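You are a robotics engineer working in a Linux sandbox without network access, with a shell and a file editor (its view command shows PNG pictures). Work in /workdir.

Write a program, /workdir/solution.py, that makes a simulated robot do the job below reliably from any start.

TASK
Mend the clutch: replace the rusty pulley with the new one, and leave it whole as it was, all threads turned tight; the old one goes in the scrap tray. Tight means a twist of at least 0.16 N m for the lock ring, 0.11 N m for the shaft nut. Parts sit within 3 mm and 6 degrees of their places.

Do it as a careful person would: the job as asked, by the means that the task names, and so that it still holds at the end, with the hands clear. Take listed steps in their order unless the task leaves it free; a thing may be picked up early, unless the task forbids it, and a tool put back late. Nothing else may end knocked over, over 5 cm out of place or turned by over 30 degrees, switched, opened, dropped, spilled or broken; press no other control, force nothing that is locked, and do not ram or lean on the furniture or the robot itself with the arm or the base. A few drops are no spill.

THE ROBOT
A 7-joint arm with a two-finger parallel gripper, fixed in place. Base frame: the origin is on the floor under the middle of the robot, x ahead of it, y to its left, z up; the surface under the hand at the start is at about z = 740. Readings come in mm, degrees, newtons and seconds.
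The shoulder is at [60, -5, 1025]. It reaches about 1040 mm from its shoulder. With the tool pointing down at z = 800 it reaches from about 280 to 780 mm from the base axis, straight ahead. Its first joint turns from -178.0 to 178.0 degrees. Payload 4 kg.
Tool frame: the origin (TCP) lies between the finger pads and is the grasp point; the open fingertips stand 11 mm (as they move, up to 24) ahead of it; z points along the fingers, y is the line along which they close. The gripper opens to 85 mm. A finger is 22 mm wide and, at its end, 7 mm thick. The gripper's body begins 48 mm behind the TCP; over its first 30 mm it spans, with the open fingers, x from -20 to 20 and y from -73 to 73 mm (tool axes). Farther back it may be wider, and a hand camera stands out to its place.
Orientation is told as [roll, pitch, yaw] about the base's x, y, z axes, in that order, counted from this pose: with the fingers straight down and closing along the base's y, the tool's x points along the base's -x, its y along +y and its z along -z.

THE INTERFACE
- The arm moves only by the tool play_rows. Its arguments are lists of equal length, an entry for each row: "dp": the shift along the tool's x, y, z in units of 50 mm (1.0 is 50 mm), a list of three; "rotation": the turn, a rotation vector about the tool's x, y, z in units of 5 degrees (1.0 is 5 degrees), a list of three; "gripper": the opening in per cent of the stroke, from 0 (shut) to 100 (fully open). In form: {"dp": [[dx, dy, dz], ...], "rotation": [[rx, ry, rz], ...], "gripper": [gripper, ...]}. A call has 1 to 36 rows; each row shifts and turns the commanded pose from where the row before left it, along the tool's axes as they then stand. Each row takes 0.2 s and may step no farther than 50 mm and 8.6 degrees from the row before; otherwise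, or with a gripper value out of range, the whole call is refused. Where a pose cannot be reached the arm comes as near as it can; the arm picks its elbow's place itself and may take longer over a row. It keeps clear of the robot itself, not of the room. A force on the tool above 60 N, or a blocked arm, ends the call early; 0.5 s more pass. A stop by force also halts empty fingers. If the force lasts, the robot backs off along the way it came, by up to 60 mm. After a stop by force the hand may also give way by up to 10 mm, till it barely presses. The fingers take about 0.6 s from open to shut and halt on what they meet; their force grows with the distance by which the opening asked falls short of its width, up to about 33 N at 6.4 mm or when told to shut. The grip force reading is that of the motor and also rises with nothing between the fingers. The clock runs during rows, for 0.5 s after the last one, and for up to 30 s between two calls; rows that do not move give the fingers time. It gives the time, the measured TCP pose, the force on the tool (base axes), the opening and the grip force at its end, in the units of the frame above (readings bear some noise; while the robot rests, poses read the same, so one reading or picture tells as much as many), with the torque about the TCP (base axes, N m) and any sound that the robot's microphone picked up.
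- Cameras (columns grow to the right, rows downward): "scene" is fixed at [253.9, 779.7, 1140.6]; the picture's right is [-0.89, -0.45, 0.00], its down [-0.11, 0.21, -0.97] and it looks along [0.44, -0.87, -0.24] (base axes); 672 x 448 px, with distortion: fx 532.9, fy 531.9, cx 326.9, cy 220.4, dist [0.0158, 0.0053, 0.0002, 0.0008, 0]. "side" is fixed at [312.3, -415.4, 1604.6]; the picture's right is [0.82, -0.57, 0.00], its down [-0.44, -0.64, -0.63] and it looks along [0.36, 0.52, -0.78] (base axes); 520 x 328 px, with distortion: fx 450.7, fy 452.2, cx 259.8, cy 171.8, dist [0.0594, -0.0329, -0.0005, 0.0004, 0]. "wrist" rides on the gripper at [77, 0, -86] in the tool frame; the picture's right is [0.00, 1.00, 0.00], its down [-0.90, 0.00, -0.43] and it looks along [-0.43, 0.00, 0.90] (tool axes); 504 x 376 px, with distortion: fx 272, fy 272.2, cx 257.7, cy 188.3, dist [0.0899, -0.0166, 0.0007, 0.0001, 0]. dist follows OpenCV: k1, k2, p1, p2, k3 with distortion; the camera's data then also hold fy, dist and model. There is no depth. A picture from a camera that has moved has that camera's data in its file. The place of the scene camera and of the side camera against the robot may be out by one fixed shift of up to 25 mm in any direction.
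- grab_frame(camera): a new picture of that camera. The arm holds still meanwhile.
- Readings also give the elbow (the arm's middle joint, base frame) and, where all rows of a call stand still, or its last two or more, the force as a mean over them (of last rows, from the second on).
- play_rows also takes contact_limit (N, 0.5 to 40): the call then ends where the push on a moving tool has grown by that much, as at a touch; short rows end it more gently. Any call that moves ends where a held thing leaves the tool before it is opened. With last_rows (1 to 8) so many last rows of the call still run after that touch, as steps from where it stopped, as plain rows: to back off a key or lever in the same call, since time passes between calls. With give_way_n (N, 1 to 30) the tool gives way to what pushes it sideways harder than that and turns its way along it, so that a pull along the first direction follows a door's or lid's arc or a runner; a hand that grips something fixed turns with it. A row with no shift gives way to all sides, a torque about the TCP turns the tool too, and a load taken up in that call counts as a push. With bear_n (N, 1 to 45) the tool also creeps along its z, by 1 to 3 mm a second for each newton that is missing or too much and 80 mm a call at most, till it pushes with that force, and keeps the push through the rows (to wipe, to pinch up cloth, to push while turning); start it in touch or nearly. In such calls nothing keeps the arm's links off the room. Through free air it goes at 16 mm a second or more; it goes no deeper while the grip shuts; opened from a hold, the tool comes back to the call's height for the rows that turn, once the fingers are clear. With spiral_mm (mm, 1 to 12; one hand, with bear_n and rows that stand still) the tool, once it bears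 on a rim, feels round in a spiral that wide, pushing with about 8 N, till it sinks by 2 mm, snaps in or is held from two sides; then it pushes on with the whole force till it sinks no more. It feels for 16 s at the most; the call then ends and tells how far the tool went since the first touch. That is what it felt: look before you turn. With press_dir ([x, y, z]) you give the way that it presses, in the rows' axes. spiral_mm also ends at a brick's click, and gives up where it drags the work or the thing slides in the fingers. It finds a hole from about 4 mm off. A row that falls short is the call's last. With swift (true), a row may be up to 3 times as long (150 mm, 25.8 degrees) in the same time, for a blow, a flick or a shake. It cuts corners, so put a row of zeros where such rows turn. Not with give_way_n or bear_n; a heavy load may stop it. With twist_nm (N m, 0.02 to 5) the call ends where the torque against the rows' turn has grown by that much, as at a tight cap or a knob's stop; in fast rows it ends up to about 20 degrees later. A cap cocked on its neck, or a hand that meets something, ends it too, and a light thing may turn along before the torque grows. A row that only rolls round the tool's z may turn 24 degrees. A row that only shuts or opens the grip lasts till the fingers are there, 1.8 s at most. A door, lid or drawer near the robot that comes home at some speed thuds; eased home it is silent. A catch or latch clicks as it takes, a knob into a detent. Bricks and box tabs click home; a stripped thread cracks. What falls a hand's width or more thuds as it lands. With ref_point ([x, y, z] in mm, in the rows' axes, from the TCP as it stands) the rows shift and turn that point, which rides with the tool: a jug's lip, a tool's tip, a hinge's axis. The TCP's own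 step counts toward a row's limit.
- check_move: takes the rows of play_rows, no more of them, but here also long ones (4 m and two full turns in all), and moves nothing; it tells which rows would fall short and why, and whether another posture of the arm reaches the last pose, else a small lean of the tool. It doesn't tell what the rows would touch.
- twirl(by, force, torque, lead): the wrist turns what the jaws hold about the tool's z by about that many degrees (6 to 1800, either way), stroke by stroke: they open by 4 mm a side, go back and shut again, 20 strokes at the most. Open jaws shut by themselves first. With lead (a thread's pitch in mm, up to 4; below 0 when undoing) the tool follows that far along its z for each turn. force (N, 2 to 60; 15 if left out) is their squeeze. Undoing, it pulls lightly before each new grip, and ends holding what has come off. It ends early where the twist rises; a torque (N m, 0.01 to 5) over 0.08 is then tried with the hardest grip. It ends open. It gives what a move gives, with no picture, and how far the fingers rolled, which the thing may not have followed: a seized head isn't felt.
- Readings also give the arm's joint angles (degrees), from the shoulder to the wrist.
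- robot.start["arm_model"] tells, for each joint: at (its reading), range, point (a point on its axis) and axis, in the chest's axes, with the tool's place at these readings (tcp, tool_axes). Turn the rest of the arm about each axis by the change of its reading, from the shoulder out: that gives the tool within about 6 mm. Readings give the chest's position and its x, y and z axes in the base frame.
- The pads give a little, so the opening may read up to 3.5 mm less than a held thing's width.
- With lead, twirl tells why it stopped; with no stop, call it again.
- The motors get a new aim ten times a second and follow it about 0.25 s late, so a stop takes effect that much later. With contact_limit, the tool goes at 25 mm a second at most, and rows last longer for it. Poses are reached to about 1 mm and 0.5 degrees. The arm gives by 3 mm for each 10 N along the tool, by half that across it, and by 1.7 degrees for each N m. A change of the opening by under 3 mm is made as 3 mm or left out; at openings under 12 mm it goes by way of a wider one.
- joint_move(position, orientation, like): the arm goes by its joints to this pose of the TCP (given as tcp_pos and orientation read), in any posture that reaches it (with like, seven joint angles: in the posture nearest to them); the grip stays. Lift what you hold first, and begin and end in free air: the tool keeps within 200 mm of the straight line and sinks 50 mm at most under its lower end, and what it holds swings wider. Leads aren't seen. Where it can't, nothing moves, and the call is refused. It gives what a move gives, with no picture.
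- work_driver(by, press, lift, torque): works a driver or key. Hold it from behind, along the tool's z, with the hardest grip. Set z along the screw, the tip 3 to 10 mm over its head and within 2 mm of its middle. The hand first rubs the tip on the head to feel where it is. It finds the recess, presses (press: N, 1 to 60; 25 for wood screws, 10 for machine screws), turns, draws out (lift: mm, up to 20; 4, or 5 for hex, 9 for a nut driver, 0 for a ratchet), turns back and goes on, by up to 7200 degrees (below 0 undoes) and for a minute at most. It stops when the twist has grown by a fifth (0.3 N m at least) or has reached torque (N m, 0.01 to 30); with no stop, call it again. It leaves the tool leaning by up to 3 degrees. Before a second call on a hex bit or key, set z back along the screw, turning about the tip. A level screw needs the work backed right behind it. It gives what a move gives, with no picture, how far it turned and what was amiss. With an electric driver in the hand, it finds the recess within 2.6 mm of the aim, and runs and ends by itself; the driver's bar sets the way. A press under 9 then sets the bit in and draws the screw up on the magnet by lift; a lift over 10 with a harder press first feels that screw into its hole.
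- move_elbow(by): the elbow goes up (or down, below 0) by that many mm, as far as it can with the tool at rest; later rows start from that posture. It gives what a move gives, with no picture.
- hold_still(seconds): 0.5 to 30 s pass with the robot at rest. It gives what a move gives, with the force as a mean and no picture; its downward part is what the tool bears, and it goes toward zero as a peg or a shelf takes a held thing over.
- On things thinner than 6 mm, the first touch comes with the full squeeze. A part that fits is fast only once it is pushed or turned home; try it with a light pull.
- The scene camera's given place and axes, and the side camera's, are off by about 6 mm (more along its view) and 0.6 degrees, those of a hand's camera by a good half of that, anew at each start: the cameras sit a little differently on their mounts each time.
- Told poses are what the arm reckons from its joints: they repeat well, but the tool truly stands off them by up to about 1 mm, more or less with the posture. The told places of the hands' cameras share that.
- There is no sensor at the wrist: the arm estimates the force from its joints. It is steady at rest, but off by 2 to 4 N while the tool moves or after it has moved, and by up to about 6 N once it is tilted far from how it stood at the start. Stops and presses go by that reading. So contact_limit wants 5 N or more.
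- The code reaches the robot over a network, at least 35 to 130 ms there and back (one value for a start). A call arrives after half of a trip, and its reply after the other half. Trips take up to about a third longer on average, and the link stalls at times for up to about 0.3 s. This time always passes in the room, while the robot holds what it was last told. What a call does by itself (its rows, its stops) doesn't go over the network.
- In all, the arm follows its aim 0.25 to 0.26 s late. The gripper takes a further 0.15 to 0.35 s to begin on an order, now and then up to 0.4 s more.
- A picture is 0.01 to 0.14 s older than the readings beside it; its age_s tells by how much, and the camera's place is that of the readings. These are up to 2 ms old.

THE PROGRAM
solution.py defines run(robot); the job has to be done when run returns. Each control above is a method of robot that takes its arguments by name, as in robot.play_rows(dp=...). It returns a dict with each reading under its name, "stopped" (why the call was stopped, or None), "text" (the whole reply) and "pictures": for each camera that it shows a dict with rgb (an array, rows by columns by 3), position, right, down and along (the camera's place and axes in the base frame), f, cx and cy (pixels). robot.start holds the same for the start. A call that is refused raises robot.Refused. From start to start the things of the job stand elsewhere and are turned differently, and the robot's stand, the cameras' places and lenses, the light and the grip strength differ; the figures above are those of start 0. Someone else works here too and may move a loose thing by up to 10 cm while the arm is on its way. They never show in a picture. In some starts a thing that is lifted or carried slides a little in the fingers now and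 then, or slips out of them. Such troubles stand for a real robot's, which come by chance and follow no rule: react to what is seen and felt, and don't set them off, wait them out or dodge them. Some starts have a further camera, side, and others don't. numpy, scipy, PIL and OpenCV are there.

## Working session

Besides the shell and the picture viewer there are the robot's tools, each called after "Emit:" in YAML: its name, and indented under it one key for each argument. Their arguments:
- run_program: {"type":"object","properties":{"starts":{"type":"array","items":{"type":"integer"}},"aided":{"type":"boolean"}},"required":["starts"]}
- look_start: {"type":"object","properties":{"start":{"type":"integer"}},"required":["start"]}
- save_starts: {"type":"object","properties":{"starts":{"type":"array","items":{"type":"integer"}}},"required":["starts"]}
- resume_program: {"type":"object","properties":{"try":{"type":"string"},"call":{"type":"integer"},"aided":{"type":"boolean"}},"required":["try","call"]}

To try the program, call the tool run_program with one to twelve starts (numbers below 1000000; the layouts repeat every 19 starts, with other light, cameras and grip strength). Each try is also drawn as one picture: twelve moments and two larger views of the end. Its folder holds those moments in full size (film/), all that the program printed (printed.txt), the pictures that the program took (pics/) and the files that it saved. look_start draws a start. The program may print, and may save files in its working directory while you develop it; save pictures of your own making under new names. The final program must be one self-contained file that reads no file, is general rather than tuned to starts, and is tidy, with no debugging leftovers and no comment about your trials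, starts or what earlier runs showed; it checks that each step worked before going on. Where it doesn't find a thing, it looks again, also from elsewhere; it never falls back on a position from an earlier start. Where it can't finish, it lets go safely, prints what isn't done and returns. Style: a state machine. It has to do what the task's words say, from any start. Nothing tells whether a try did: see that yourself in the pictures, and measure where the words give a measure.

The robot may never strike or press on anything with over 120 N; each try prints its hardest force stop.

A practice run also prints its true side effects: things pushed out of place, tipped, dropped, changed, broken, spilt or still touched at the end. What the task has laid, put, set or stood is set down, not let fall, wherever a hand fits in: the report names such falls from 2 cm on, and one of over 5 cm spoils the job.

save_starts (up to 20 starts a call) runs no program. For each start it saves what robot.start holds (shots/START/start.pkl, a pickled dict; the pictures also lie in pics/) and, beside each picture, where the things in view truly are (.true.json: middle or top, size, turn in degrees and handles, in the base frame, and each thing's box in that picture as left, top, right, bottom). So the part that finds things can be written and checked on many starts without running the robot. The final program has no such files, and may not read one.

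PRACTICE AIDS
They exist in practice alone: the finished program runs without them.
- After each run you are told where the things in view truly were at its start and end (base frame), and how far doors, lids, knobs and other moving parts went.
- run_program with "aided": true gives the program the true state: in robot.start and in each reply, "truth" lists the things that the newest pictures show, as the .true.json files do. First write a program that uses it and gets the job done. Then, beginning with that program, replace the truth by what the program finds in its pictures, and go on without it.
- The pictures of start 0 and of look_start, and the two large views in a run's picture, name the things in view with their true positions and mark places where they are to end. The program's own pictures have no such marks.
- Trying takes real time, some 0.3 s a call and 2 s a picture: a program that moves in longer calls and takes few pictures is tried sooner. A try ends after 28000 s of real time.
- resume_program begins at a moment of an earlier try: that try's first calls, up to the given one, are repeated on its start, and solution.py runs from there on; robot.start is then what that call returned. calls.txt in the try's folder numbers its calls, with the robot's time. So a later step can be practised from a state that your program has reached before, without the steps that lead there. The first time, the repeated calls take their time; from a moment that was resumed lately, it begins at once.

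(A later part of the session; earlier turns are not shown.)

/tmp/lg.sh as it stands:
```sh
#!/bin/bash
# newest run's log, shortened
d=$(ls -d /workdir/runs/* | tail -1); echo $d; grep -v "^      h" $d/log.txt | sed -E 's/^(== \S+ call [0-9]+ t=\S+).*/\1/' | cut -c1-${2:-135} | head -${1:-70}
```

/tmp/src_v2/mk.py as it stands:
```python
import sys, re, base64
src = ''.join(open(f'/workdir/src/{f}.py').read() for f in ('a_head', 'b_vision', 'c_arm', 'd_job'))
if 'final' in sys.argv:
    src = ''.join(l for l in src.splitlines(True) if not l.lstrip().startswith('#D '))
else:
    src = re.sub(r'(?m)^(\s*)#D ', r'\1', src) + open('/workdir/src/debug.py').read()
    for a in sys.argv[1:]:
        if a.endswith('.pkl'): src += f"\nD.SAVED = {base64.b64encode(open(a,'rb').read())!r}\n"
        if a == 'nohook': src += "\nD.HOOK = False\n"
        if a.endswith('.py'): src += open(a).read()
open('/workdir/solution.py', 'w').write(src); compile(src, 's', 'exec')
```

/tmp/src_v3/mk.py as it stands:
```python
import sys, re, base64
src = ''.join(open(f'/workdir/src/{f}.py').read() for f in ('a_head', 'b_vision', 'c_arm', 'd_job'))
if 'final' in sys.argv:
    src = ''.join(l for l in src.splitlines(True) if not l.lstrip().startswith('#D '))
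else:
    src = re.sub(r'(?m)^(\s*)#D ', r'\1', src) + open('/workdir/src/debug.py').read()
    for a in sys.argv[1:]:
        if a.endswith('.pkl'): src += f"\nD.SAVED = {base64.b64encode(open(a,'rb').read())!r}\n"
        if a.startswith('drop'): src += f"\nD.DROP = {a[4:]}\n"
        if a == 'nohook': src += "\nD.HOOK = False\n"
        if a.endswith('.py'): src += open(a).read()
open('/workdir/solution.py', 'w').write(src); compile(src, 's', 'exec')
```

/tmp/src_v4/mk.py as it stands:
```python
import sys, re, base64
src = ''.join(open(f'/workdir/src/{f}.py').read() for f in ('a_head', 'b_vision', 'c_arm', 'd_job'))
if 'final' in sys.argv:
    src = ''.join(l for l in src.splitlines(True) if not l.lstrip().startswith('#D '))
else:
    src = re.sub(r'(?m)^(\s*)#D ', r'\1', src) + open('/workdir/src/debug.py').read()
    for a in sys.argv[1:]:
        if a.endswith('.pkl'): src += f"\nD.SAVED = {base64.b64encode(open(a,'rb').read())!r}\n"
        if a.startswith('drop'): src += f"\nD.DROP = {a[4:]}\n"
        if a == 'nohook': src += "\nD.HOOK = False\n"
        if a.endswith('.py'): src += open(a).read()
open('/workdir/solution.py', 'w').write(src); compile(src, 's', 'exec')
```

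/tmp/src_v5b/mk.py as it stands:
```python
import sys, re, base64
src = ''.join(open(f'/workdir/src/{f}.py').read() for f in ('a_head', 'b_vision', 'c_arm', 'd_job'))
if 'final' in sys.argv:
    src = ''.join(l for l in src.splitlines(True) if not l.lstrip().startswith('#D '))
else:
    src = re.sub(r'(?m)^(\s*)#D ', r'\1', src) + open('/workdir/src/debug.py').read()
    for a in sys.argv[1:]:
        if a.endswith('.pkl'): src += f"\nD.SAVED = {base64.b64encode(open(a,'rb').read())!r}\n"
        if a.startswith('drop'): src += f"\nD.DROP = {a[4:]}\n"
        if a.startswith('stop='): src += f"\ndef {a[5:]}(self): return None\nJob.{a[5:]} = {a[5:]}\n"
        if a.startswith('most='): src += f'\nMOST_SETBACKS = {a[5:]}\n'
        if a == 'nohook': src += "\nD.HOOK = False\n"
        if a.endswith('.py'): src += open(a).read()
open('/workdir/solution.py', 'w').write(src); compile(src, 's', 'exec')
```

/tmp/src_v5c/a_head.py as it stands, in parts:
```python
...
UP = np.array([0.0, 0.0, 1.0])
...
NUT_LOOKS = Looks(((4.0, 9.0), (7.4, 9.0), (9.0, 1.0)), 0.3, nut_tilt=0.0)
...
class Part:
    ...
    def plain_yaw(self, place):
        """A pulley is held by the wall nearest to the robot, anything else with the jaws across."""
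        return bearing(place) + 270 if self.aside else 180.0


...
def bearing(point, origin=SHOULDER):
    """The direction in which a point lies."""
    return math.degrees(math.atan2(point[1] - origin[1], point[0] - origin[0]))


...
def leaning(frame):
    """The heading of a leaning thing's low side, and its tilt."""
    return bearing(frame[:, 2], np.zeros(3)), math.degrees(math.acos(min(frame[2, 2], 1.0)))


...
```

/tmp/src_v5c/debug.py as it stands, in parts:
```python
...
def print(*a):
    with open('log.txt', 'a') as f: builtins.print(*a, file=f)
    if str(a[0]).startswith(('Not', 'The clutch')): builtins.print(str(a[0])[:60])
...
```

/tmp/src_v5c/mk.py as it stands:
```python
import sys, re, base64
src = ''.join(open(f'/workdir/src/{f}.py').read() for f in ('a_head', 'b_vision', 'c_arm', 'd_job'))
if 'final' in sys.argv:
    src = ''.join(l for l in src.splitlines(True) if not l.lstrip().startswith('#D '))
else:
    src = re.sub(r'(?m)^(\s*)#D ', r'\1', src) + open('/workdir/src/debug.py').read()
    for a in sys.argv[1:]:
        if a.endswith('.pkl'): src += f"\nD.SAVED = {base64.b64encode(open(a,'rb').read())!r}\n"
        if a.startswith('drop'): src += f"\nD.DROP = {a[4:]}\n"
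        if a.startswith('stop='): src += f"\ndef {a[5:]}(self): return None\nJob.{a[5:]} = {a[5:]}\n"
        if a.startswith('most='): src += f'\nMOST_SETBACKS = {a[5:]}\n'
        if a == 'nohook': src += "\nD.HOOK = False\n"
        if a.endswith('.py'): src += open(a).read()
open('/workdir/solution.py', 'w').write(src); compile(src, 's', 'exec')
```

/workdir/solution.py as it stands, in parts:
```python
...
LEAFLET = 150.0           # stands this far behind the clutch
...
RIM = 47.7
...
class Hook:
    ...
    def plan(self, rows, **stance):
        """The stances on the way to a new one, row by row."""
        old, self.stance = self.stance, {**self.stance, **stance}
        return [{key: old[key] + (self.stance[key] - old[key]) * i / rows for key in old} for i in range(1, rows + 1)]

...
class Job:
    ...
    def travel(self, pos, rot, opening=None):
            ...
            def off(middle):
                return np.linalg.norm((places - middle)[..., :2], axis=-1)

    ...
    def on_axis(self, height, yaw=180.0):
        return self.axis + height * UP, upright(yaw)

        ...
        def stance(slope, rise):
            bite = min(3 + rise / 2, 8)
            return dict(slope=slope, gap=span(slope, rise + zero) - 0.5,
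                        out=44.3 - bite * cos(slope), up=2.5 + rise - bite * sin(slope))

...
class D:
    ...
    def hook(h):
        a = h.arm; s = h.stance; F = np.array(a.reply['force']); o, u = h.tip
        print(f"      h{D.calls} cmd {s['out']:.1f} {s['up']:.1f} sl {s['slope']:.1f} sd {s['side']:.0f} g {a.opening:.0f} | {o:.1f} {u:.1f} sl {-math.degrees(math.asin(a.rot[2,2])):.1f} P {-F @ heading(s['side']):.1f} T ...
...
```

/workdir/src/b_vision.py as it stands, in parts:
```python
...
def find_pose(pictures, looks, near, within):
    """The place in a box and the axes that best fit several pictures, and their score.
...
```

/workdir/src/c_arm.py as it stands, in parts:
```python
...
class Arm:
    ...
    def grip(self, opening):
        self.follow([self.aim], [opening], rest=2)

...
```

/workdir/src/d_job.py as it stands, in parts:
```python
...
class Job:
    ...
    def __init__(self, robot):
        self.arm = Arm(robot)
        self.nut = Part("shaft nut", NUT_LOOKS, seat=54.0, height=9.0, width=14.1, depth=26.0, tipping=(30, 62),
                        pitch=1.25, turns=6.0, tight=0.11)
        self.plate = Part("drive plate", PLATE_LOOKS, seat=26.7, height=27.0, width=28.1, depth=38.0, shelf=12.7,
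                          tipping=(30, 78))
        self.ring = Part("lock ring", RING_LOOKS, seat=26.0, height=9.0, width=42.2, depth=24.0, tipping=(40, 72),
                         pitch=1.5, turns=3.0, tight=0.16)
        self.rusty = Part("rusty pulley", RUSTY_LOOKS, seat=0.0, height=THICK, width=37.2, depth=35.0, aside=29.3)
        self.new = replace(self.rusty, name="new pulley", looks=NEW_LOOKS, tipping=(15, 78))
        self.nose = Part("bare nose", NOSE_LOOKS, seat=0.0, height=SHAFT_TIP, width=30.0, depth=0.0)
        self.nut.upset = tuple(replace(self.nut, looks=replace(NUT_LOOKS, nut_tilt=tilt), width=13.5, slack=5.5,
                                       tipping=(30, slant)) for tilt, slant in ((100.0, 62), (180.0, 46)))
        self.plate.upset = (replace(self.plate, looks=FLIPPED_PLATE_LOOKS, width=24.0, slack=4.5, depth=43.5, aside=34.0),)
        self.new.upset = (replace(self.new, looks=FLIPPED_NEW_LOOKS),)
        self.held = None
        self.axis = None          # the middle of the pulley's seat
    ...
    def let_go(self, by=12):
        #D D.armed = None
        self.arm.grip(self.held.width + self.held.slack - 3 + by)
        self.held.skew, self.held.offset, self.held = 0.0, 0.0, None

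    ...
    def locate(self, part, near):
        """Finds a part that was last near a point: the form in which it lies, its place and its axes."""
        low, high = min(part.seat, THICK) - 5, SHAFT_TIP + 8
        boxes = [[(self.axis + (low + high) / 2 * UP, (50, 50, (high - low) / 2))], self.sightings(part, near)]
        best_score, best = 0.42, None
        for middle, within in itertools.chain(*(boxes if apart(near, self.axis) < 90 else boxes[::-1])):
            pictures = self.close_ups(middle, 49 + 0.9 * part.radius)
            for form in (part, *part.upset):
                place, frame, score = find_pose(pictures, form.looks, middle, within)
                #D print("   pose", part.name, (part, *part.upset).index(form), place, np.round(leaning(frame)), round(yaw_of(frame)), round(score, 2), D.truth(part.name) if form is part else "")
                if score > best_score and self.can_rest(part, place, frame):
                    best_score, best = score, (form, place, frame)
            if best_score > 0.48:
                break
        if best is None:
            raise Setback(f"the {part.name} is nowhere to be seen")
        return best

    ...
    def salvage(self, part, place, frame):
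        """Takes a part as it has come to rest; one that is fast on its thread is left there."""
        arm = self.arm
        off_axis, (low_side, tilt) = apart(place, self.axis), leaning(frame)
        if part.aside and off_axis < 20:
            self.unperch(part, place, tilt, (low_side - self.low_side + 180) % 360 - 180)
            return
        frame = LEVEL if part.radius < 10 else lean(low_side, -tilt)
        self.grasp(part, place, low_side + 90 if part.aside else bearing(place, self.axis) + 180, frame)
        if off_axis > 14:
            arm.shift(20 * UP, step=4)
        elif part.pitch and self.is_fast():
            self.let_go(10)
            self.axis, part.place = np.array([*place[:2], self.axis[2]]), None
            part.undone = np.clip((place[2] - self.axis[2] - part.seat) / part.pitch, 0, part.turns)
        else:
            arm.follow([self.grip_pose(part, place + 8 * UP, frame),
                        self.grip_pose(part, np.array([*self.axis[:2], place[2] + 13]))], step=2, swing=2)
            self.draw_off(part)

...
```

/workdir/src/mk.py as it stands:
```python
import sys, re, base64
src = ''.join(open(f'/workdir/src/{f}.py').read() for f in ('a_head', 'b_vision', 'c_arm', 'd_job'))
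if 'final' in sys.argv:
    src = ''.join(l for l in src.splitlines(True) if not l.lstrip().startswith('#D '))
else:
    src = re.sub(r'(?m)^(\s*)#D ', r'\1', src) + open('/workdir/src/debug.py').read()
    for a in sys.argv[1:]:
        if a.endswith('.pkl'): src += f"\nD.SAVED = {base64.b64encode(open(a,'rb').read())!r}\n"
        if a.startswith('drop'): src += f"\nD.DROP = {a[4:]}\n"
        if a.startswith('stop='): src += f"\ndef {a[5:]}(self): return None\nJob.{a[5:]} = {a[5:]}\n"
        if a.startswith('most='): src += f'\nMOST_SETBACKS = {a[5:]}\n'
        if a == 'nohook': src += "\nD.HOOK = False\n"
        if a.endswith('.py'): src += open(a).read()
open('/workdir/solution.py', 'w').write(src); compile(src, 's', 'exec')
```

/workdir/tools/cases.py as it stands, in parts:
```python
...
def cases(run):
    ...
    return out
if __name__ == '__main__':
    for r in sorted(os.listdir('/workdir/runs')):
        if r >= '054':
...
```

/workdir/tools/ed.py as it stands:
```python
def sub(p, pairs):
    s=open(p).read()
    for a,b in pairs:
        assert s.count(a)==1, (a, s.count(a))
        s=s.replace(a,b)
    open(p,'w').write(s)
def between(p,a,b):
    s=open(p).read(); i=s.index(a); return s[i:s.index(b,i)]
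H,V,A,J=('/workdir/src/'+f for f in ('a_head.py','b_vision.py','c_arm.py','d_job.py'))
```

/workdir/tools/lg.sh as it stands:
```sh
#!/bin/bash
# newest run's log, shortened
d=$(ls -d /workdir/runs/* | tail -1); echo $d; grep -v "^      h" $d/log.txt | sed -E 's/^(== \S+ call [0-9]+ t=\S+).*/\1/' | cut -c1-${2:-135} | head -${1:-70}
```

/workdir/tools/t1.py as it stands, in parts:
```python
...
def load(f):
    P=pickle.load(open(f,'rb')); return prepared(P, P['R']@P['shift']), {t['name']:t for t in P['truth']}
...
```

```bash
/tmp/lg.sh 300 130 | grep -v "pose.* 0\.[0-3][0-9]*\b\|sighting\|pose.* 776" | head -40
```

```text
/workdir/runs/083_start6
== recover call 373 t=0
   pose shaft nut 0 [658.9  98.1 769.9] [62. 41.] 148 0.4 shaft [623, 54, 891] y123 t90
Setback: the shaft nut is nowhere to be seen.
== recover call 491 t=1399.9
   pose shaft nut 0 [659.4  97.5 768.7] [68. 38.] 149 0.41 shaft [623, 54, 891] y123 t90
Setback: the shaft nut is nowhere to be seen.
== recover call 616 t=1816.3
   pose shaft nut 0 [658.9  97.4 769.9] [63. 42.] 149 0.41 shaft [623, 54, 891] y123 t90
   pose shaft nut 1 [659.7  99.8 764.6] [-114.   11.] 74 0.4 
Setback: the shaft nut is nowhere to be seen.
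== give_up call 742 t=2226.1
Not done: screwing the shaft nut tight; the last check.
== give_up call 746 t=2238.7
```

```bash
cd /workdir; cat > /tmp/e11.py <<'EOF'
exec(open('/tmp/ed.py').read())
sub(J, [('''                place, frame, score = find_pose(pictures, form.looks, middle, within)
''', '''                rough = find_pose(pictures, form.looks, middle, within)[0]
                place, frame, score = find_pose(pictures, form.looks, rough, (7, 7, 7))
'''),
("self.arm.grip(self.held.width + self.held.slack - 3 + by)", "self.arm.grip(self.arm.width + by)"),
("low_side + 90 if part.aside else bearing(place, self.axis) + 180, frame)", "part.plain_yaw(place) if part.aside else bearing(place, self.axis) + 180, frame)"),
("width=37.2, depth=35.0, aside=29.3)", "width=37.2, depth=35.0, aside=29.3,\n                          slack=4.5)"),
])
EOF
python3 /tmp/e11.py; cat > /tmp/w8.py <<'EOF'
import os, sys; os.environ['OMP_NUM_THREADS']='1'; os.environ['OPENBLAS_NUM_THREADS']='1'
exec(open('/workdir/tools/cases.py').read().split("if __name__ == '__main__':\n    for r")[0])
cv2.setNumThreads(1)
from multiprocessing import Pool
C = [c for r in ('083_start6', '081_start6', '075_start6') for c in cases(r) if c['on'] and c['name'].startswith('sha') and c['true'][2] > 850][:12]
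F = [c for c in cases('083_start6') if not c['on'] and len(c['files']) == 3][:14]
def one(c):
    ps = [load(f)[0] for f in c['files']]; out = []
    for t in ((100.,) if c['on'] else (0., 100., 180.)):
        L = replace(NUT_LOOKS, nut_tilt=t)
        p = find_pose(ps, L, c['axis'] + 46 * UP, (50, 50, 25))[0] if c['on'] else c['found']
        p, f, s = find_pose(ps, L, p, (7, 7, 7))
        out.append(f'{np.round(p)} {round(leaning(f)[1])} {s:.2f}')
    return out
if __name__ == '__main__':
    with Pool(2) as p:
        R = p.map(one, C + F)
    print([r[0][-4:] for r in R[:len(C)]])
    for r in R[len(C):]:
        if max(float(x[-4:]) for x in r) > 0.33: print(*r)
EOF
python3 /tmp/w8.py;  python3 src/mk.py nohook runs/075_start5/s178_recover.pkl most=4 stop=fit_ring
```

```text
['0.45', '0.28', '0.48', '0.46', '0.46', '0.47', '0.47', '0.29', '0.48', '0.47', '0.47', '0.47']
[659.  98. 769.] 39 0.39 [659. 101. 764.] 14 0.37 [661. 103. 769.] 20 0.33
[711.  22. 784.] 24 0.57 [715.  20. 784.] 20 0.51 [712.  22. 784.] 18 0.61
[710.  43. 783.] 21 0.58 [714.  43. 784.] 20 0.51 [711.  41. 784.] 20 0.60
[605. -36. 749.] 35 0.30 [602. -37. 752.] 1 0.34 [605. -36. 745.] 15 0.28
[710.  42. 783.] 24 0.57 [714.  44. 783.] 20 0.51 [712.  40. 784.] 20 0.59
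[518.  63. 743.] 37 0.34 [518.  67. 735.] 14 0.36 [519.  58. 740.] 16 0.32
[664. -40. 773.] 39 0.38 [662. -38. 765.] 10 0.36 [662. -36. 765.] 14 0.33
```

Emit:
resume_program:
  try: "075_start5"
  call: 178
  aided: true

```text
start 5: the program ran to its end; ended at 760 s after 62 calls; force stops 0; side effects: none; picture: runs/084_start5/film.png
truly, at the start (base frame, mm): new pulley middle [713.0, 305.0, 762.0], turned 126.0 degrees; drive plate middle [661.0, 80.0, 893.0], turned -90.0 degrees; shaft nut middle [661.0, 80.0, 911.0], turned -90.0 degrees; rusty pulley middle [661.0, 80.0, 866.0], turned -90.0 degrees; scrap tray top [681.0, -135.0, 753.0], turned -90.0 degrees
truly, at the end (base frame, mm): new pulley middle [661.0, 81.0, 866.0], turned 10.0 degrees; drive plate middle [412.0, -44.0, 753.0], turned -90.0 degrees; lock ring middle [412.0, 205.0, 744.0], turned 151.0 degrees; shaft nut middle [411.0, 81.0, 744.0], turned 150.0 degrees; rusty pulley middle [688.0, -134.0, 766.0], turned -40.0 degrees; scrap tray top [681.0, -134.0, 753.0], turned -90.0 degrees; small compressor middle [661.0, 81.0, 833.0], turned -90.0 degrees; clutch repair board middle [646.0, 81.0, 744.0], turned -90.0 degrees; clutch leaflet middle [911.0, 80.0, 873.0], turned -90.0 degrees; scrap tray middle [681.0, -134.0, 763.0], turned -90.0 degrees
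```

```bash
/tmp/lg.sh 30 130
```

```text
/workdir/runs/084_start5
== recover call 179 t=0
   sighting new pulley [698.8 193.9 749.8] 0.53
   pose new pulley 0 [691.1 181.4 772.9] [65. 30.] 206 0.84 new [695, 186, 784] y102 t31
   pose new pulley 1 [690.4 180.4 771.6] [64. 31.] 110 0.69 
   grasp 286.0409403862248 0 0 [ 0.7  0.7 -0.5] [-1.5, 0.7, -0.4]
   take new pulley [666.9 192.8 817.4] 38.4 31.7
   lay error 7.4
   see new pulley [410.9 332.5 740. ] 0.71
== fetch_pulley call 202 t=669.3
   recentre bare nose [661.   81.3 853.8] 0.61
   see new pulley [411.2 332.1 740. ] 0.72
   landing error -0.4
   take new pulley [389.6 311.6 776. ] 37.2 31.9
   in hand new pulley [ 0.9 -1.1 -0. ] 0.48
   perch lag [-0.1  1.   3.6] [-4.3, 1.0, 1.9]
== seat_pulley call 219 t=715.0
   perched new pulley [ 0.3  0.3 -0. ] 0.64 0.3
   top 26.0 25.7
== fit_ring call 239 t=759.5
== give_up call 240 t=759.5
```

```bash
cd /workdir; cp -r src /tmp/src_v6; python3 src/mk.py final; wc solution.py; awk 'length>120{print FILENAME": "FNR": "length}' solution.py; grep -n "#D\|#X\|D\.\b" solution.py | head; python3 - <<'EOF'
import ast,re,collections
s=open('solution.py').read(); t=ast.parse(s)
names=[n.name for n in ast.walk(t) if isinstance(n,(ast.FunctionDef,ast.ClassDef))]+[x.id for n in t.body if isinstance(n,ast.Assign) for x in n.targets]
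print([n for n in names if len(re.findall(r'\b'+n+r'\b',s))<2])
for f in ast.walk(t):
    if isinstance(f,ast.FunctionDef):
        st={n.id for n in ast.walk(f) if isinstance(n,ast.Name) and isinstance(n.ctx,ast.Store)}|{a.arg for a in f.args.args}
        ld={n.id for n in ast.walk(f) if isinstance(n,ast.Name) and isinstance(n.ctx,ast.Load)}
        u=st-ld-{'_','self'}
        if u: print(f.name,u)
EOF
awk 'length>120{print}' solution.py
```

```text
 1513  8666 70870 solution.py
solution.py: 567: 123
solution.py: 663: 123
solution.py: 857: 132
solution.py: 1064: 123
solution.py: 1398: 121
[]
        self.plate.upset = (replace(self.plate, looks=FLIPPED_PLATE_LOOKS, width=24.0, slack=4.5, depth=43.5, aside=34.0),)
            return np.all([off(near) < within, off(self.axis) > RIM - 3 + part.radius, *(off(place) > 15 for place in but),
        self.travel(*self.on_axis(part.level + part.depth, bearing(self.axis) + 80 + (self.arm.yaw - bearing(self.axis) - 80) % 60))
            steps += hook.plan(10 if stroke else 5, side=self.side + (15 if stroke % 2 else -15), **stance(59, rise + 0.5))
            way = ((-0.8, 31.5, 19), (-1.1, 31, 15), (-1.3, 30, 11), (-1.5, 29, 7), (0, 27.3, 3), (0, 25, 0), (0, 22, 0))
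```

```bash
cd /workdir; cat > /tmp/e12.py <<'EOF'
exec(open('/tmp/ed.py').read())
sub(J, [('''FLIPPED_PLATE_LOOKS, width=24.0, slack=4.5, depth=43.5, aside=34.0),)''', '''FLIPPED_PLATE_LOOKS, width=24.0, slack=4.5, depth=43.5,
                                    aside=34.0),)'''),
('''            return np.all([off(near) < within, off(self.axis) > RIM - 3 + part.radius, *(off(place) > 15 for place in but),
                           places[..., 0] > 285, x < LEAFLET, np.abs(y) < 430], axis=0)
''', '''            return np.all([off(near) < within, off(self.axis) > RIM - 3 + part.radius, x < LEAFLET, np.abs(y) < 430,
                           places[..., 0] > 285, *(off(place) > 15 for place in but)], axis=0)
'''),
('''        self.travel(*self.on_axis(part.level + part.depth, bearing(self.axis) + 80 + (self.arm.yaw - bearing(self.axis) - 80) % 60))
''', '''        least = bearing(self.axis) + 80
        self.travel(*self.on_axis(part.level + part.depth, least + (self.arm.yaw - least) % 60))
'''),
('''            steps += hook.plan(10 if stroke else 5, side=self.side + (15 if stroke % 2 else -15), **stance(59, rise + 0.5))
''', '''            side = self.side + (15 if stroke % 2 else -15)
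            steps += hook.plan(10 if stroke else 5, side=side, **stance(59, rise + 0.5))
'''),
('''            way = ((-0.8, 31.5, 19), (-1.1, 31, 15), (-1.3, 30, 11), (-1.5, 29, 7), (0, 27.3, 3), (0, 25, 0), (0, 22, 0))
''', '''            way = ((-0.8, 31.5, 19), (-1.1, 31, 15), (-1.3, 30, 11), (-1.5, 29, 7),
                   (0, 27.3, 3), (0, 25, 0), (0, 22, 0))
''')])
EOF
python3 /tmp/e12.py; python3 src/mk.py final; awk 'length>120' solution.py; cp solution.py /workdir/tools/final_v6.py; md5sum solution.py
```

```text
6dbc0e2316d127d2a87fc1e4c574c6fe  solution.py
```

Emit:
run_program:
  starts: [31,32,33,34,35,36,37,38,39,40,41,42]

```text
start 31: the program ran to its end; ended at 1137 s after 321 calls; force stops 0; side effects: none; picture: runs/085_start31/film.png
truly, at the start (base frame, mm): new pulley middle [625.0, 67.0, 762.0], turned 71.0 degrees; drive plate middle [611.0, -120.0, 893.0], turned -90.0 degrees; shaft nut middle [611.0, -120.0, 911.0], turned -90.0 degrees; rusty pulley middle [611.0, -120.0, 866.0], turned -90.0 degrees; scrap tray top [631.0, -335.0, 753.0], turned -90.0 degrees; small compressor middle [611.0, -120.0, 833.0], turned -90.0 degrees
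truly, at the end (base frame, mm): new pulley middle [611.0, -120.0, 866.0], turned -24.0 degrees; drive plate middle [611.0, -120.0, 893.0], turned -89.0 degrees; shaft nut middle [611.0, -120.0, 911.0], turned -160.0 degrees; rusty pulley middle [634.0, -337.0, 766.0], turned -33.0 degrees; scrap tray top [632.0, -335.0, 753.0], turned -90.0 degrees; scrap tray middle [632.0, -335.0, 763.0], turned -90.0 degrees; small compressor middle [611.0, -120.0, 833.0], turned -89.0 degrees; clutch repair board middle [596.0, -120.0, 744.0], turned -90.0 degrees; clutch leaflet middle [861.0, -81.0, 873.0], turned -88.0 degrees
The lock ring is down and holds a twist of 0.33 N m.
Setback: the drive plate has left the hand.
The shaft nut is down and holds a twist of 0.23 N m.
The clutch is mended, and the rusty pulley lies in the scrap tray.

start 32: the program ran to its end; ended at 1093 s after 301 calls; force stops 0; side effects: none; picture: runs/085_start32/film.png
truly, at the start (base frame, mm): new pulley middle [704.0, 168.0, 762.0], turned -117.0 degrees; drive plate middle [711.0, -20.0, 893.0], turned -90.0 degrees; shaft nut middle [711.0, -20.0, 911.0], turned -90.0 degrees; rusty pulley middle [711.0, -20.0, 866.0], turned -90.0 degrees; scrap tray top [731.0, -235.0, 753.0], turned -90.0 degrees
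truly, at the end (base frame, mm): new pulley middle [711.0, -19.0, 866.0], turned 147.0 degrees; drive plate middle [711.0, -20.0, 893.0], turned -90.0 degrees; shaft nut middle [711.0, -19.0, 911.0], turned 141.0 degrees; rusty pulley middle [736.0, -236.0, 766.0], turned -22.0 degrees; scrap tray top [731.0, -234.0, 753.0], turned -90.0 degrees; scrap tray middle [731.0, -234.0, 763.0], turned -90.0 degrees; small compressor middle [711.0, -19.0, 833.0], turned -90.0 degrees; clutch repair board middle [696.0, -19.0, 744.0], turned -90.0 degrees; clutch leaflet middle [965.0, -55.0, 873.0], turned -88.0 degrees
The lock ring is down and holds a twist of 0.44 N m.
The shaft nut is down and holds a twist of 0.25 N m.
The clutch is mended, and the rusty pulley lies in the scrap tray.

start 33: the program ran to its end; ended at 1224 s after 352 calls; force stops 0; side effects: none; picture: runs/085_start33/film.png
truly, at the start (base frame, mm): new pulley middle [739.0, 347.0, 762.0], turned -19.0 degrees; drive plate middle [661.0, 180.0, 893.0], turned -90.0 degrees; shaft nut middle [661.0, 180.0, 911.0], turned -90.0 degrees; rusty pulley middle [661.0, 180.0, 866.0], turned -90.0 degrees; scrap tray top [681.0, -35.0, 753.0], turned -90.0 degrees
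truly, at the end (base frame, mm): new pulley middle [661.0, 181.0, 866.0], turned -110.0 degrees; drive plate middle [661.0, 181.0, 893.0], turned -90.0 degrees; shaft nut middle [661.0, 181.0, 911.0], turned 141.0 degrees; rusty pulley middle [686.0, -35.0, 766.0], turned -24.0 degrees; scrap tray top [681.0, -34.0, 753.0], turned -90.0 degrees; scrap tray middle [681.0, -34.0, 763.0], turned -90.0 degrees; small compressor middle [661.0, 181.0, 833.0], turned -90.0 degrees; clutch repair board middle [646.0, 180.0, 744.0], turned -90.0 degrees; clutch leaflet middle [911.0, 180.0, 873.0], turned -90.0 degrees
Setback: the drive plate has left the hand.
The lock ring is down and holds a twist of 0.65 N m.
Setback: the drive plate is not where it was.
The shaft nut is down and holds a twist of 0.24 N m.
The clutch is mended, and the rusty pulley lies in the scrap tray.

start 34: the program ran to its end; ended at 1255 s after 389 calls; force stops 0; side effects: none; picture: runs/085_start34/film.png
truly, at the start (base frame, mm): new pulley middle [659.0, 302.0, 762.0], turned -3.0 degrees; drive plate middle [611.0, 80.0, 893.0], turned -90.0 degrees; shaft nut middle [611.0, 80.0, 911.0], turned -90.0 degrees; rusty pulley middle [611.0, 80.0, 866.0], turned -90.0 degrees; scrap tray top [631.0, -135.0, 753.0], turned -90.0 degrees
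truly, at the end (base frame, mm): new pulley middle [611.0, 80.0, 866.0], turned -107.0 degrees; drive plate middle [611.0, 80.0, 893.0], turned 28.0 degrees; shaft nut middle [611.0, 80.0, 911.0], turned 139.0 degrees; rusty pulley middle [639.0, -135.0, 766.0], turned -27.0 degrees; scrap tray top [631.0, -135.0, 753.0], turned -90.0 degrees; scrap tray middle [631.0, -135.0, 763.0], turned -90.0 degrees; small compressor middle [611.0, 80.0, 833.0], turned -90.0 degrees; clutch repair board middle [596.0, 80.0, 744.0], turned -90.0 degrees; clutch leaflet middle [866.0, 82.0, 873.0], turned -91.0 degrees
The lock ring is down and holds a twist of 0.35 N m.
Setback: the hand was stopped on its way.
Setback: the hand was stopped on its way.
The shaft nut is down and holds a twist of 0.20 N m.
The clutch is mended, and the rusty pulley lies in the scrap tray.

start 35: the program ran to its end; ended at 1201 s after 344 calls; force stops 0; side effects: none; picture: runs/085_start35/film.png
truly, at the start (base frame, mm): new pulley middle [646.0, 164.0, 762.0], turned 177.0 degrees; drive plate middle [661.0, -20.0, 893.0], turned -90.0 degrees; shaft nut middle [661.0, -20.0, 911.0], turned -90.0 degrees; rusty pulley middle [661.0, -20.0, 866.0], turned -90.0 degrees; scrap tray top [681.0, -235.0, 753.0], turned -90.0 degrees
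truly, at the end (base frame, mm): new pulley middle [661.0, -20.0, 866.0], turned 77.0 degrees; drive plate middle [661.0, -20.0, 893.0], turned -90.0 degrees; shaft nut middle [661.0, -19.0, 911.0], turned -159.0 degrees; rusty pulley middle [687.0, -236.0, 766.0], turned -29.0 degrees; scrap tray top [681.0, -234.0, 753.0], turned -90.0 degrees; scrap tray middle [681.0, -234.0, 763.0], turned -90.0 degrees; small compressor middle [661.0, -19.0, 833.0], turned -90.0 degrees; clutch repair board middle [646.0, -19.0, 744.0], turned -90.0 degrees; clutch leaflet middle [911.0, -18.0, 873.0], turned -90.0 degrees
Setback: the lock ring has left the hand.
Setback: the hand was stopped on its way.
The lock ring is down and holds a twist of 0.37 N m.
The shaft nut is down and holds a twist of 0.21 N m.
The clutch is mended, and the rusty pulley lies in the scrap tray.

start 36: the program ran to its end; ended at 1160 s after 323 calls; force stops 0; side effects: none; picture: runs/085_start36/film.png
truly, at the start (base frame, mm): new pulley middle [573.0, 407.0, 762.0], turned -56.0 degrees; drive plate middle [611.0, 180.0, 893.0], turned -90.0 degrees; shaft nut middle [611.0, 180.0, 911.0], turned -90.0 degrees; rusty pulley middle [611.0, 180.0, 866.0], turned -90.0 degrees; scrap tray top [631.0, -35.0, 753.0], turned -90.0 degrees
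truly, at the end (base frame, mm): new pulley middle [611.0, 181.0, 866.0], turned -155.0 degrees; drive plate middle [611.0, 181.0, 893.0], turned -90.0 degrees; shaft nut middle [611.0, 181.0, 911.0], turned 135.0 degrees; rusty pulley middle [637.0, -35.0, 766.0], turned -38.0 degrees; scrap tray top [631.0, -34.0, 753.0], turned -90.0 degrees; scrap tray middle [631.0, -34.0, 763.0], turned -90.0 degrees; small compressor middle [611.0, 181.0, 833.0], turned -90.0 degrees; clutch repair board middle [596.0, 181.0, 744.0], turned -90.0 degrees; clutch leaflet middle [868.0, 165.0, 873.0], turned -89.0 degrees
The lock ring is down and holds a twist of 0.85 N m.
Setback: the shaft nut is not gripped.
The shaft nut is down and holds a twist of 0.28 N m.
The clutch is mended, and the rusty pulley lies in the scrap tray.

start 37: the program ran to its end; ended at 1090 s after 306 calls; force stops 0; side effects: none; picture: runs/085_start37/film.png
truly, at the start (base frame, mm): new pulley middle [683.0, 193.0, 762.0], turned -112.0 degrees; drive plate middle [611.0, -20.0, 893.0], turned -90.0 degrees; shaft nut middle [611.0, -20.0, 911.0], turned -90.0 degrees; rusty pulley middle [611.0, -20.0, 866.0], turned -90.0 degrees; scrap tray top [631.0, -235.0, 753.0], turned -90.0 degrees
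truly, at the end (base frame, mm): new pulley middle [611.0, -19.0, 866.0], turned 152.0 degrees; drive plate middle [611.0, -19.0, 893.0], turned -90.0 degrees; shaft nut middle [611.0, -19.0, 911.0], turned -159.0 degrees; rusty pulley middle [635.0, -235.0, 766.0], turned -30.0 degrees; scrap tray top [631.0, -234.0, 753.0], turned -90.0 degrees; scrap tray middle [631.0, -234.0, 763.0], turned -90.0 degrees; small compressor middle [611.0, -19.0, 833.0], turned -90.0 degrees; clutch repair board middle [596.0, -19.0, 744.0], turned -90.0 degrees; clutch leaflet middle [864.0, -9.0, 873.0], turned -91.0 degrees
The lock ring is down and holds a twist of 0.45 N m.
The shaft nut is down and holds a twist of 0.25 N m.
The clutch is mended, and the rusty pulley lies in the scrap tray.

start 38: the program ran to its end; ended at 1088 s after 307 calls; force stops 0; side effects: none; picture: runs/085_start38/film.png
truly, at the start (base frame, mm): new pulley middle [725.0, 283.0, 762.0], turned 34.0 degrees; drive plate middle [661.0, 30.0, 893.0], turned -90.0 degrees; shaft nut middle [661.0, 30.0, 911.0], turned -90.0 degrees; rusty pulley middle [661.0, 30.0, 866.0], turned -90.0 degrees; scrap tray top [681.0, -185.0, 753.0], turned -90.0 degrees
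truly, at the end (base frame, mm): new pulley middle [662.0, 30.0, 866.0], turned -64.0 degrees; drive plate middle [661.0, 30.0, 893.0], turned -90.0 degrees; shaft nut middle [661.0, 30.0, 911.0], turned 138.0 degrees; rusty pulley middle [687.0, -185.0, 766.0], turned -39.0 degrees; scrap tray top [681.0, -185.0, 753.0], turned -90.0 degrees; scrap tray middle [681.0, -185.0, 763.0], turned -90.0 degrees; small compressor middle [661.0, 30.0, 833.0], turned -90.0 degrees; clutch repair board middle [646.0, 30.0, 744.0], turned -90.0 degrees; clutch leaflet middle [911.0, 30.0, 873.0], turned -90.0 degrees
The lock ring is down and holds a twist of 0.83 N m.
The shaft nut is down and holds a twist of 0.27 N m.
The clutch is mended, and the rusty pulley lies in the scrap tray.

start 39: the program ran to its end; ended at 1097 s after 308 calls; force stops 0; side effects: none; picture: runs/085_start39/film.png
truly, at the start (base frame, mm): new pulley middle [772.0, 136.0, 762.0], turned -21.0 degrees; drive plate middle [711.0, -20.0, 893.0], turned -90.0 degrees; shaft nut middle [711.0, -20.0, 911.0], turned -90.0 degrees; rusty pulley middle [711.0, -20.0, 866.0], turned -90.0 degrees; scrap tray top [731.0, -235.0, 753.0], turned -90.0 degrees; small compressor middle [711.0, -20.0, 833.0], turned -90.0 degrees
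truly, at the end (base frame, mm): new pulley middle [712.0, -18.0, 866.0], turned -113.0 degrees; drive plate middle [712.0, -18.0, 893.0], turned -90.0 degrees; shaft nut middle [712.0, -18.0, 911.0], turned -162.0 degrees; rusty pulley middle [737.0, -236.0, 766.0], turned -28.0 degrees; scrap tray top [731.0, -234.0, 753.0], turned -90.0 degrees; scrap tray middle [731.0, -234.0, 763.0], turned -90.0 degrees; small compressor middle [712.0, -18.0, 833.0], turned -90.0 degrees; clutch repair board middle [696.0, -19.0, 744.0], turned -90.0 degrees; clutch leaflet middle [962.0, -22.0, 873.0], turned -91.0 degrees
The lock ring is down and holds a twist of 0.58 N m.
The shaft nut is down and holds a twist of 0.23 N m.
The clutch is mended, and the rusty pulley lies in the scrap tray.

start 40: the program ran to its end; ended at 1098 s after 303 calls; force stops 0; side effects: none; picture: runs/085_start40/film.png
truly, at the start (base frame, mm): new pulley middle [783.0, 229.0, 762.0], turned 166.0 degrees; drive plate middle [711.0, -20.0, 893.0], turned -90.0 degrees; shaft nut middle [711.0, -20.0, 911.0], turned -90.0 degrees; rusty pulley middle [711.0, -20.0, 866.0], turned -90.0 degrees; scrap tray top [731.0, -235.0, 753.0], turned -90.0 degrees
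truly, at the end (base frame, mm): new pulley middle [711.0, -19.0, 866.0], turned 67.0 degrees; drive plate middle [711.0, -19.0, 893.0], turned -90.0 degrees; shaft nut middle [711.0, -19.0, 911.0], turned 141.0 degrees; rusty pulley middle [735.0, -237.0, 766.0], turned -28.0 degrees; scrap tray top [731.0, -234.0, 753.0], turned -90.0 degrees; scrap tray middle [731.0, -234.0, 763.0], turned -90.0 degrees; small compressor middle [711.0, -19.0, 833.0], turned -89.0 degrees; clutch repair board middle [696.0, -19.0, 744.0], turned -90.0 degrees; clutch leaflet middle [963.0, -35.0, 873.0], turned -91.0 degrees
The lock ring is down and holds a twist of 0.56 N m.
The shaft nut is down and holds a twist of 0.27 N m.
The clutch is mended, and the rusty pulley lies in the scrap tray.

start 41: the program ran to its end; ended at 1125 s after 311 calls; force stops 0; side effects: none; picture: runs/085_start41/film.png
truly, at the start (base frame, mm): new pulley middle [698.0, 293.0, 762.0], turned -107.0 degrees; drive plate middle [661.0, 80.0, 893.0], turned -90.0 degrees; shaft nut middle [661.0, 80.0, 911.0], turned -90.0 degrees; rusty pulley middle [661.0, 80.0, 866.0], turned -90.0 degrees; scrap tray top [681.0, -135.0, 753.0], turned -90.0 degrees; small compressor middle [661.0, 80.0, 833.0], turned -90.0 degrees
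truly, at the end (base frame, mm): new pulley middle [661.0, 81.0, 866.0], turned 160.0 degrees; drive plate middle [661.0, 81.0, 893.0], turned -91.0 degrees; shaft nut middle [661.0, 81.0, 911.0], turned 137.0 degrees; rusty pulley middle [686.0, -136.0, 766.0], turned -21.0 degrees; scrap tray top [681.0, -134.0, 753.0], turned -90.0 degrees; scrap tray middle [681.0, -134.0, 763.0], turned -90.0 degrees; small compressor middle [661.0, 81.0, 833.0], turned -90.0 degrees; clutch repair board middle [646.0, 81.0, 744.0], turned -90.0 degrees; clutch leaflet middle [914.0, 71.0, 873.0], turned -89.0 degrees
The lock ring is down and holds a twist of 0.49 N m.
The shaft nut is down and holds a twist of 0.32 N m.
The clutch is mended, and the rusty pulley lies in the scrap tray.

start 42: the program ran to its end; ended at 1227 s after 339 calls; force stops 0; side effects: none; picture: runs/085_start42/film.png
truly, at the start (base frame, mm): new pulley middle [660.0, 114.0, 762.0], turned 131.0 degrees; drive plate middle [611.0, -120.0, 893.0], turned -90.0 degrees; shaft nut middle [611.0, -120.0, 911.0], turned -90.0 degrees; rusty pulley middle [611.0, -120.0, 866.0], turned -90.0 degrees; scrap tray top [631.0, -335.0, 753.0], turned -90.0 degrees
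truly, at the end (base frame, mm): new pulley middle [611.0, -119.0, 866.0], turned 17.0 degrees; drive plate middle [611.0, -119.0, 893.0], turned -90.0 degrees; shaft nut middle [611.0, -119.0, 911.0], turned -159.0 degrees; rusty pulley middle [636.0, -338.0, 766.0], turned -36.0 degrees; scrap tray top [631.0, -334.0, 753.0], turned -90.0 degrees; scrap tray middle [631.0, -334.0, 763.0], turned -90.0 degrees; small compressor middle [611.0, -119.0, 833.0], turned -90.0 degrees; clutch repair board middle [596.0, -119.0, 744.0], turned -90.0 degrees; clutch leaflet middle [867.0, -136.0, 873.0], turned -88.0 degrees
Setback: the new pulley is not where it was.
Setback: the new pulley has left the hand.
The lock ring is down and holds a twist of 0.43 N m.
The shaft nut is down and holds a twist of 0.22 N m.
The clutch is mended, and the rusty pulley lies in the scrap tray.
```

View /workdir/runs/085_start34/film.png

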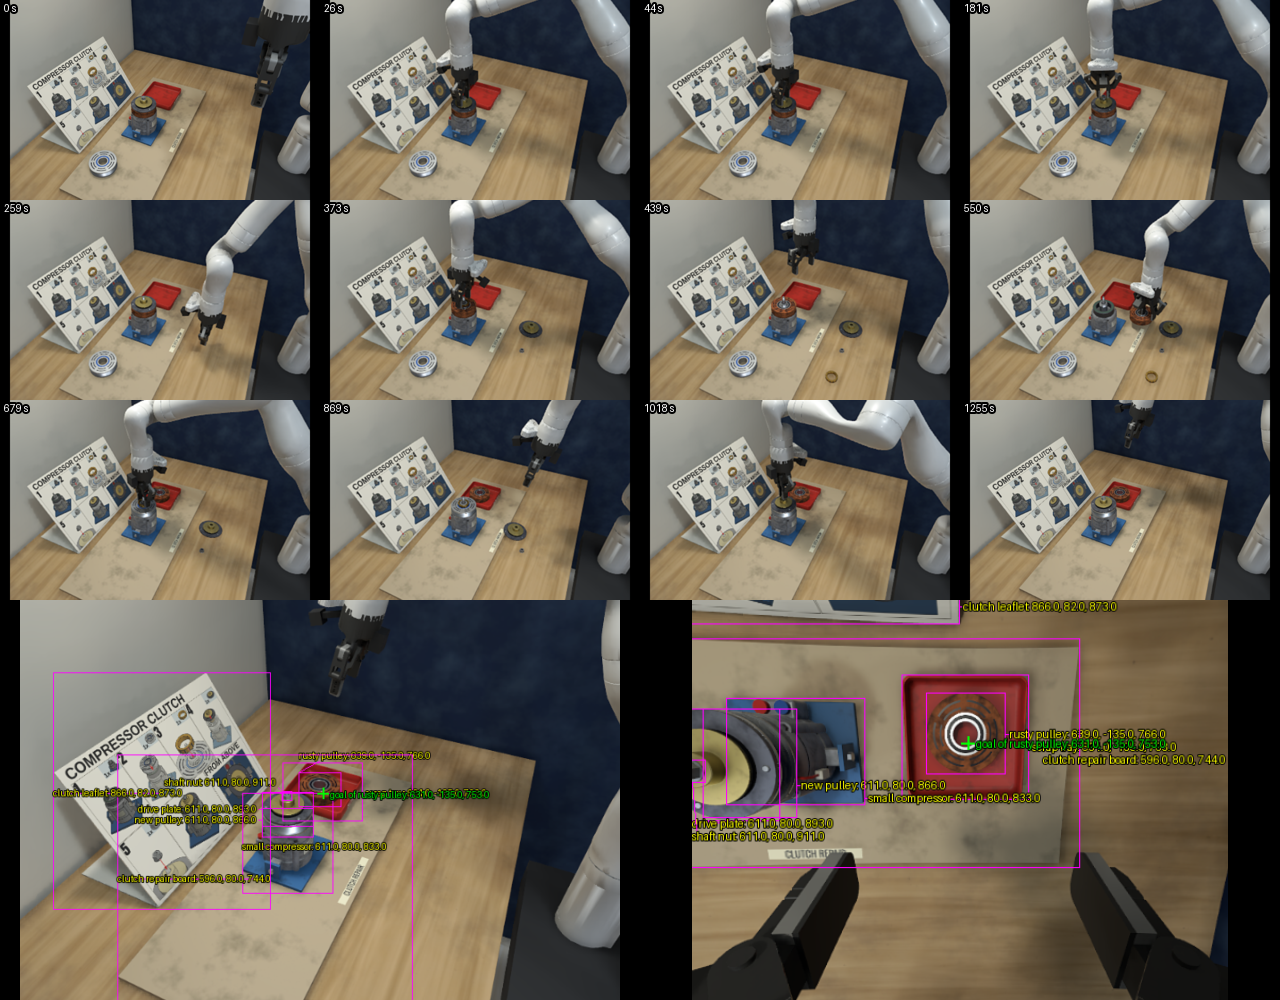

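```bash
cd /workdir; ls runs/085_start36 runs/085_start36/film; grep -ih "crack\|sound\|heard\|thud\|click" runs/0[4-8]*/log.txt | sed -E 's/[0-9.]+//g' | sort | uniq -c | sort -rn | head; grep -h "twist [-0-9]" runs/075*/log.txt | awk '{print $2, $4}' | awk '$2>30{print $1}' | tr '\n' ' '
```

```text
runs/085_start36:
calls.txt
film
film.png
pics
printed.txt
solution.py

runs/085_start36/film:
00_0s.png
01_22s.png
02_46s.png
03_130s.png
04_253s.png
05_298s.png
06_428s.png
07_503s.png
08_626s.png
09_793s.png
10_1013s.png
11_1160s.png
      9       >  heard: thud
0.29 0.61 0.06 0.22 0.4 0.3 0.58 0.21 0.28 0.84 0.21 0.23 0.79 0.1 0.81 0.18 0.09 0.65 0.26 0.81 0.29 0.14 0.56 0.29 0.13 0.5 
```

```bash
cd /workdir && md5sum solution.py tools/final_v6.py && wc -l solution.py && python3 -c "import ast;ast.parse(open('solution.py').read());print('parses')" && grep -nE "open\(|pickle|truth|imwrite|imread|np\.load|np\.save" solution.py; ls runs | tail -15
```

```text
6dbc0e2316d127d2a87fc1e4c574c6fe  solution.py
6dbc0e2316d127d2a87fc1e4c574c6fe  tools/final_v6.py
1517 solution.py
parses
082_start5
083_start6
084_start5
085_start31
085_start32
085_start33
085_start34
085_start35
085_start36
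085_start37
085_start38
085_start39
085_start40
085_start41
085_start42
```

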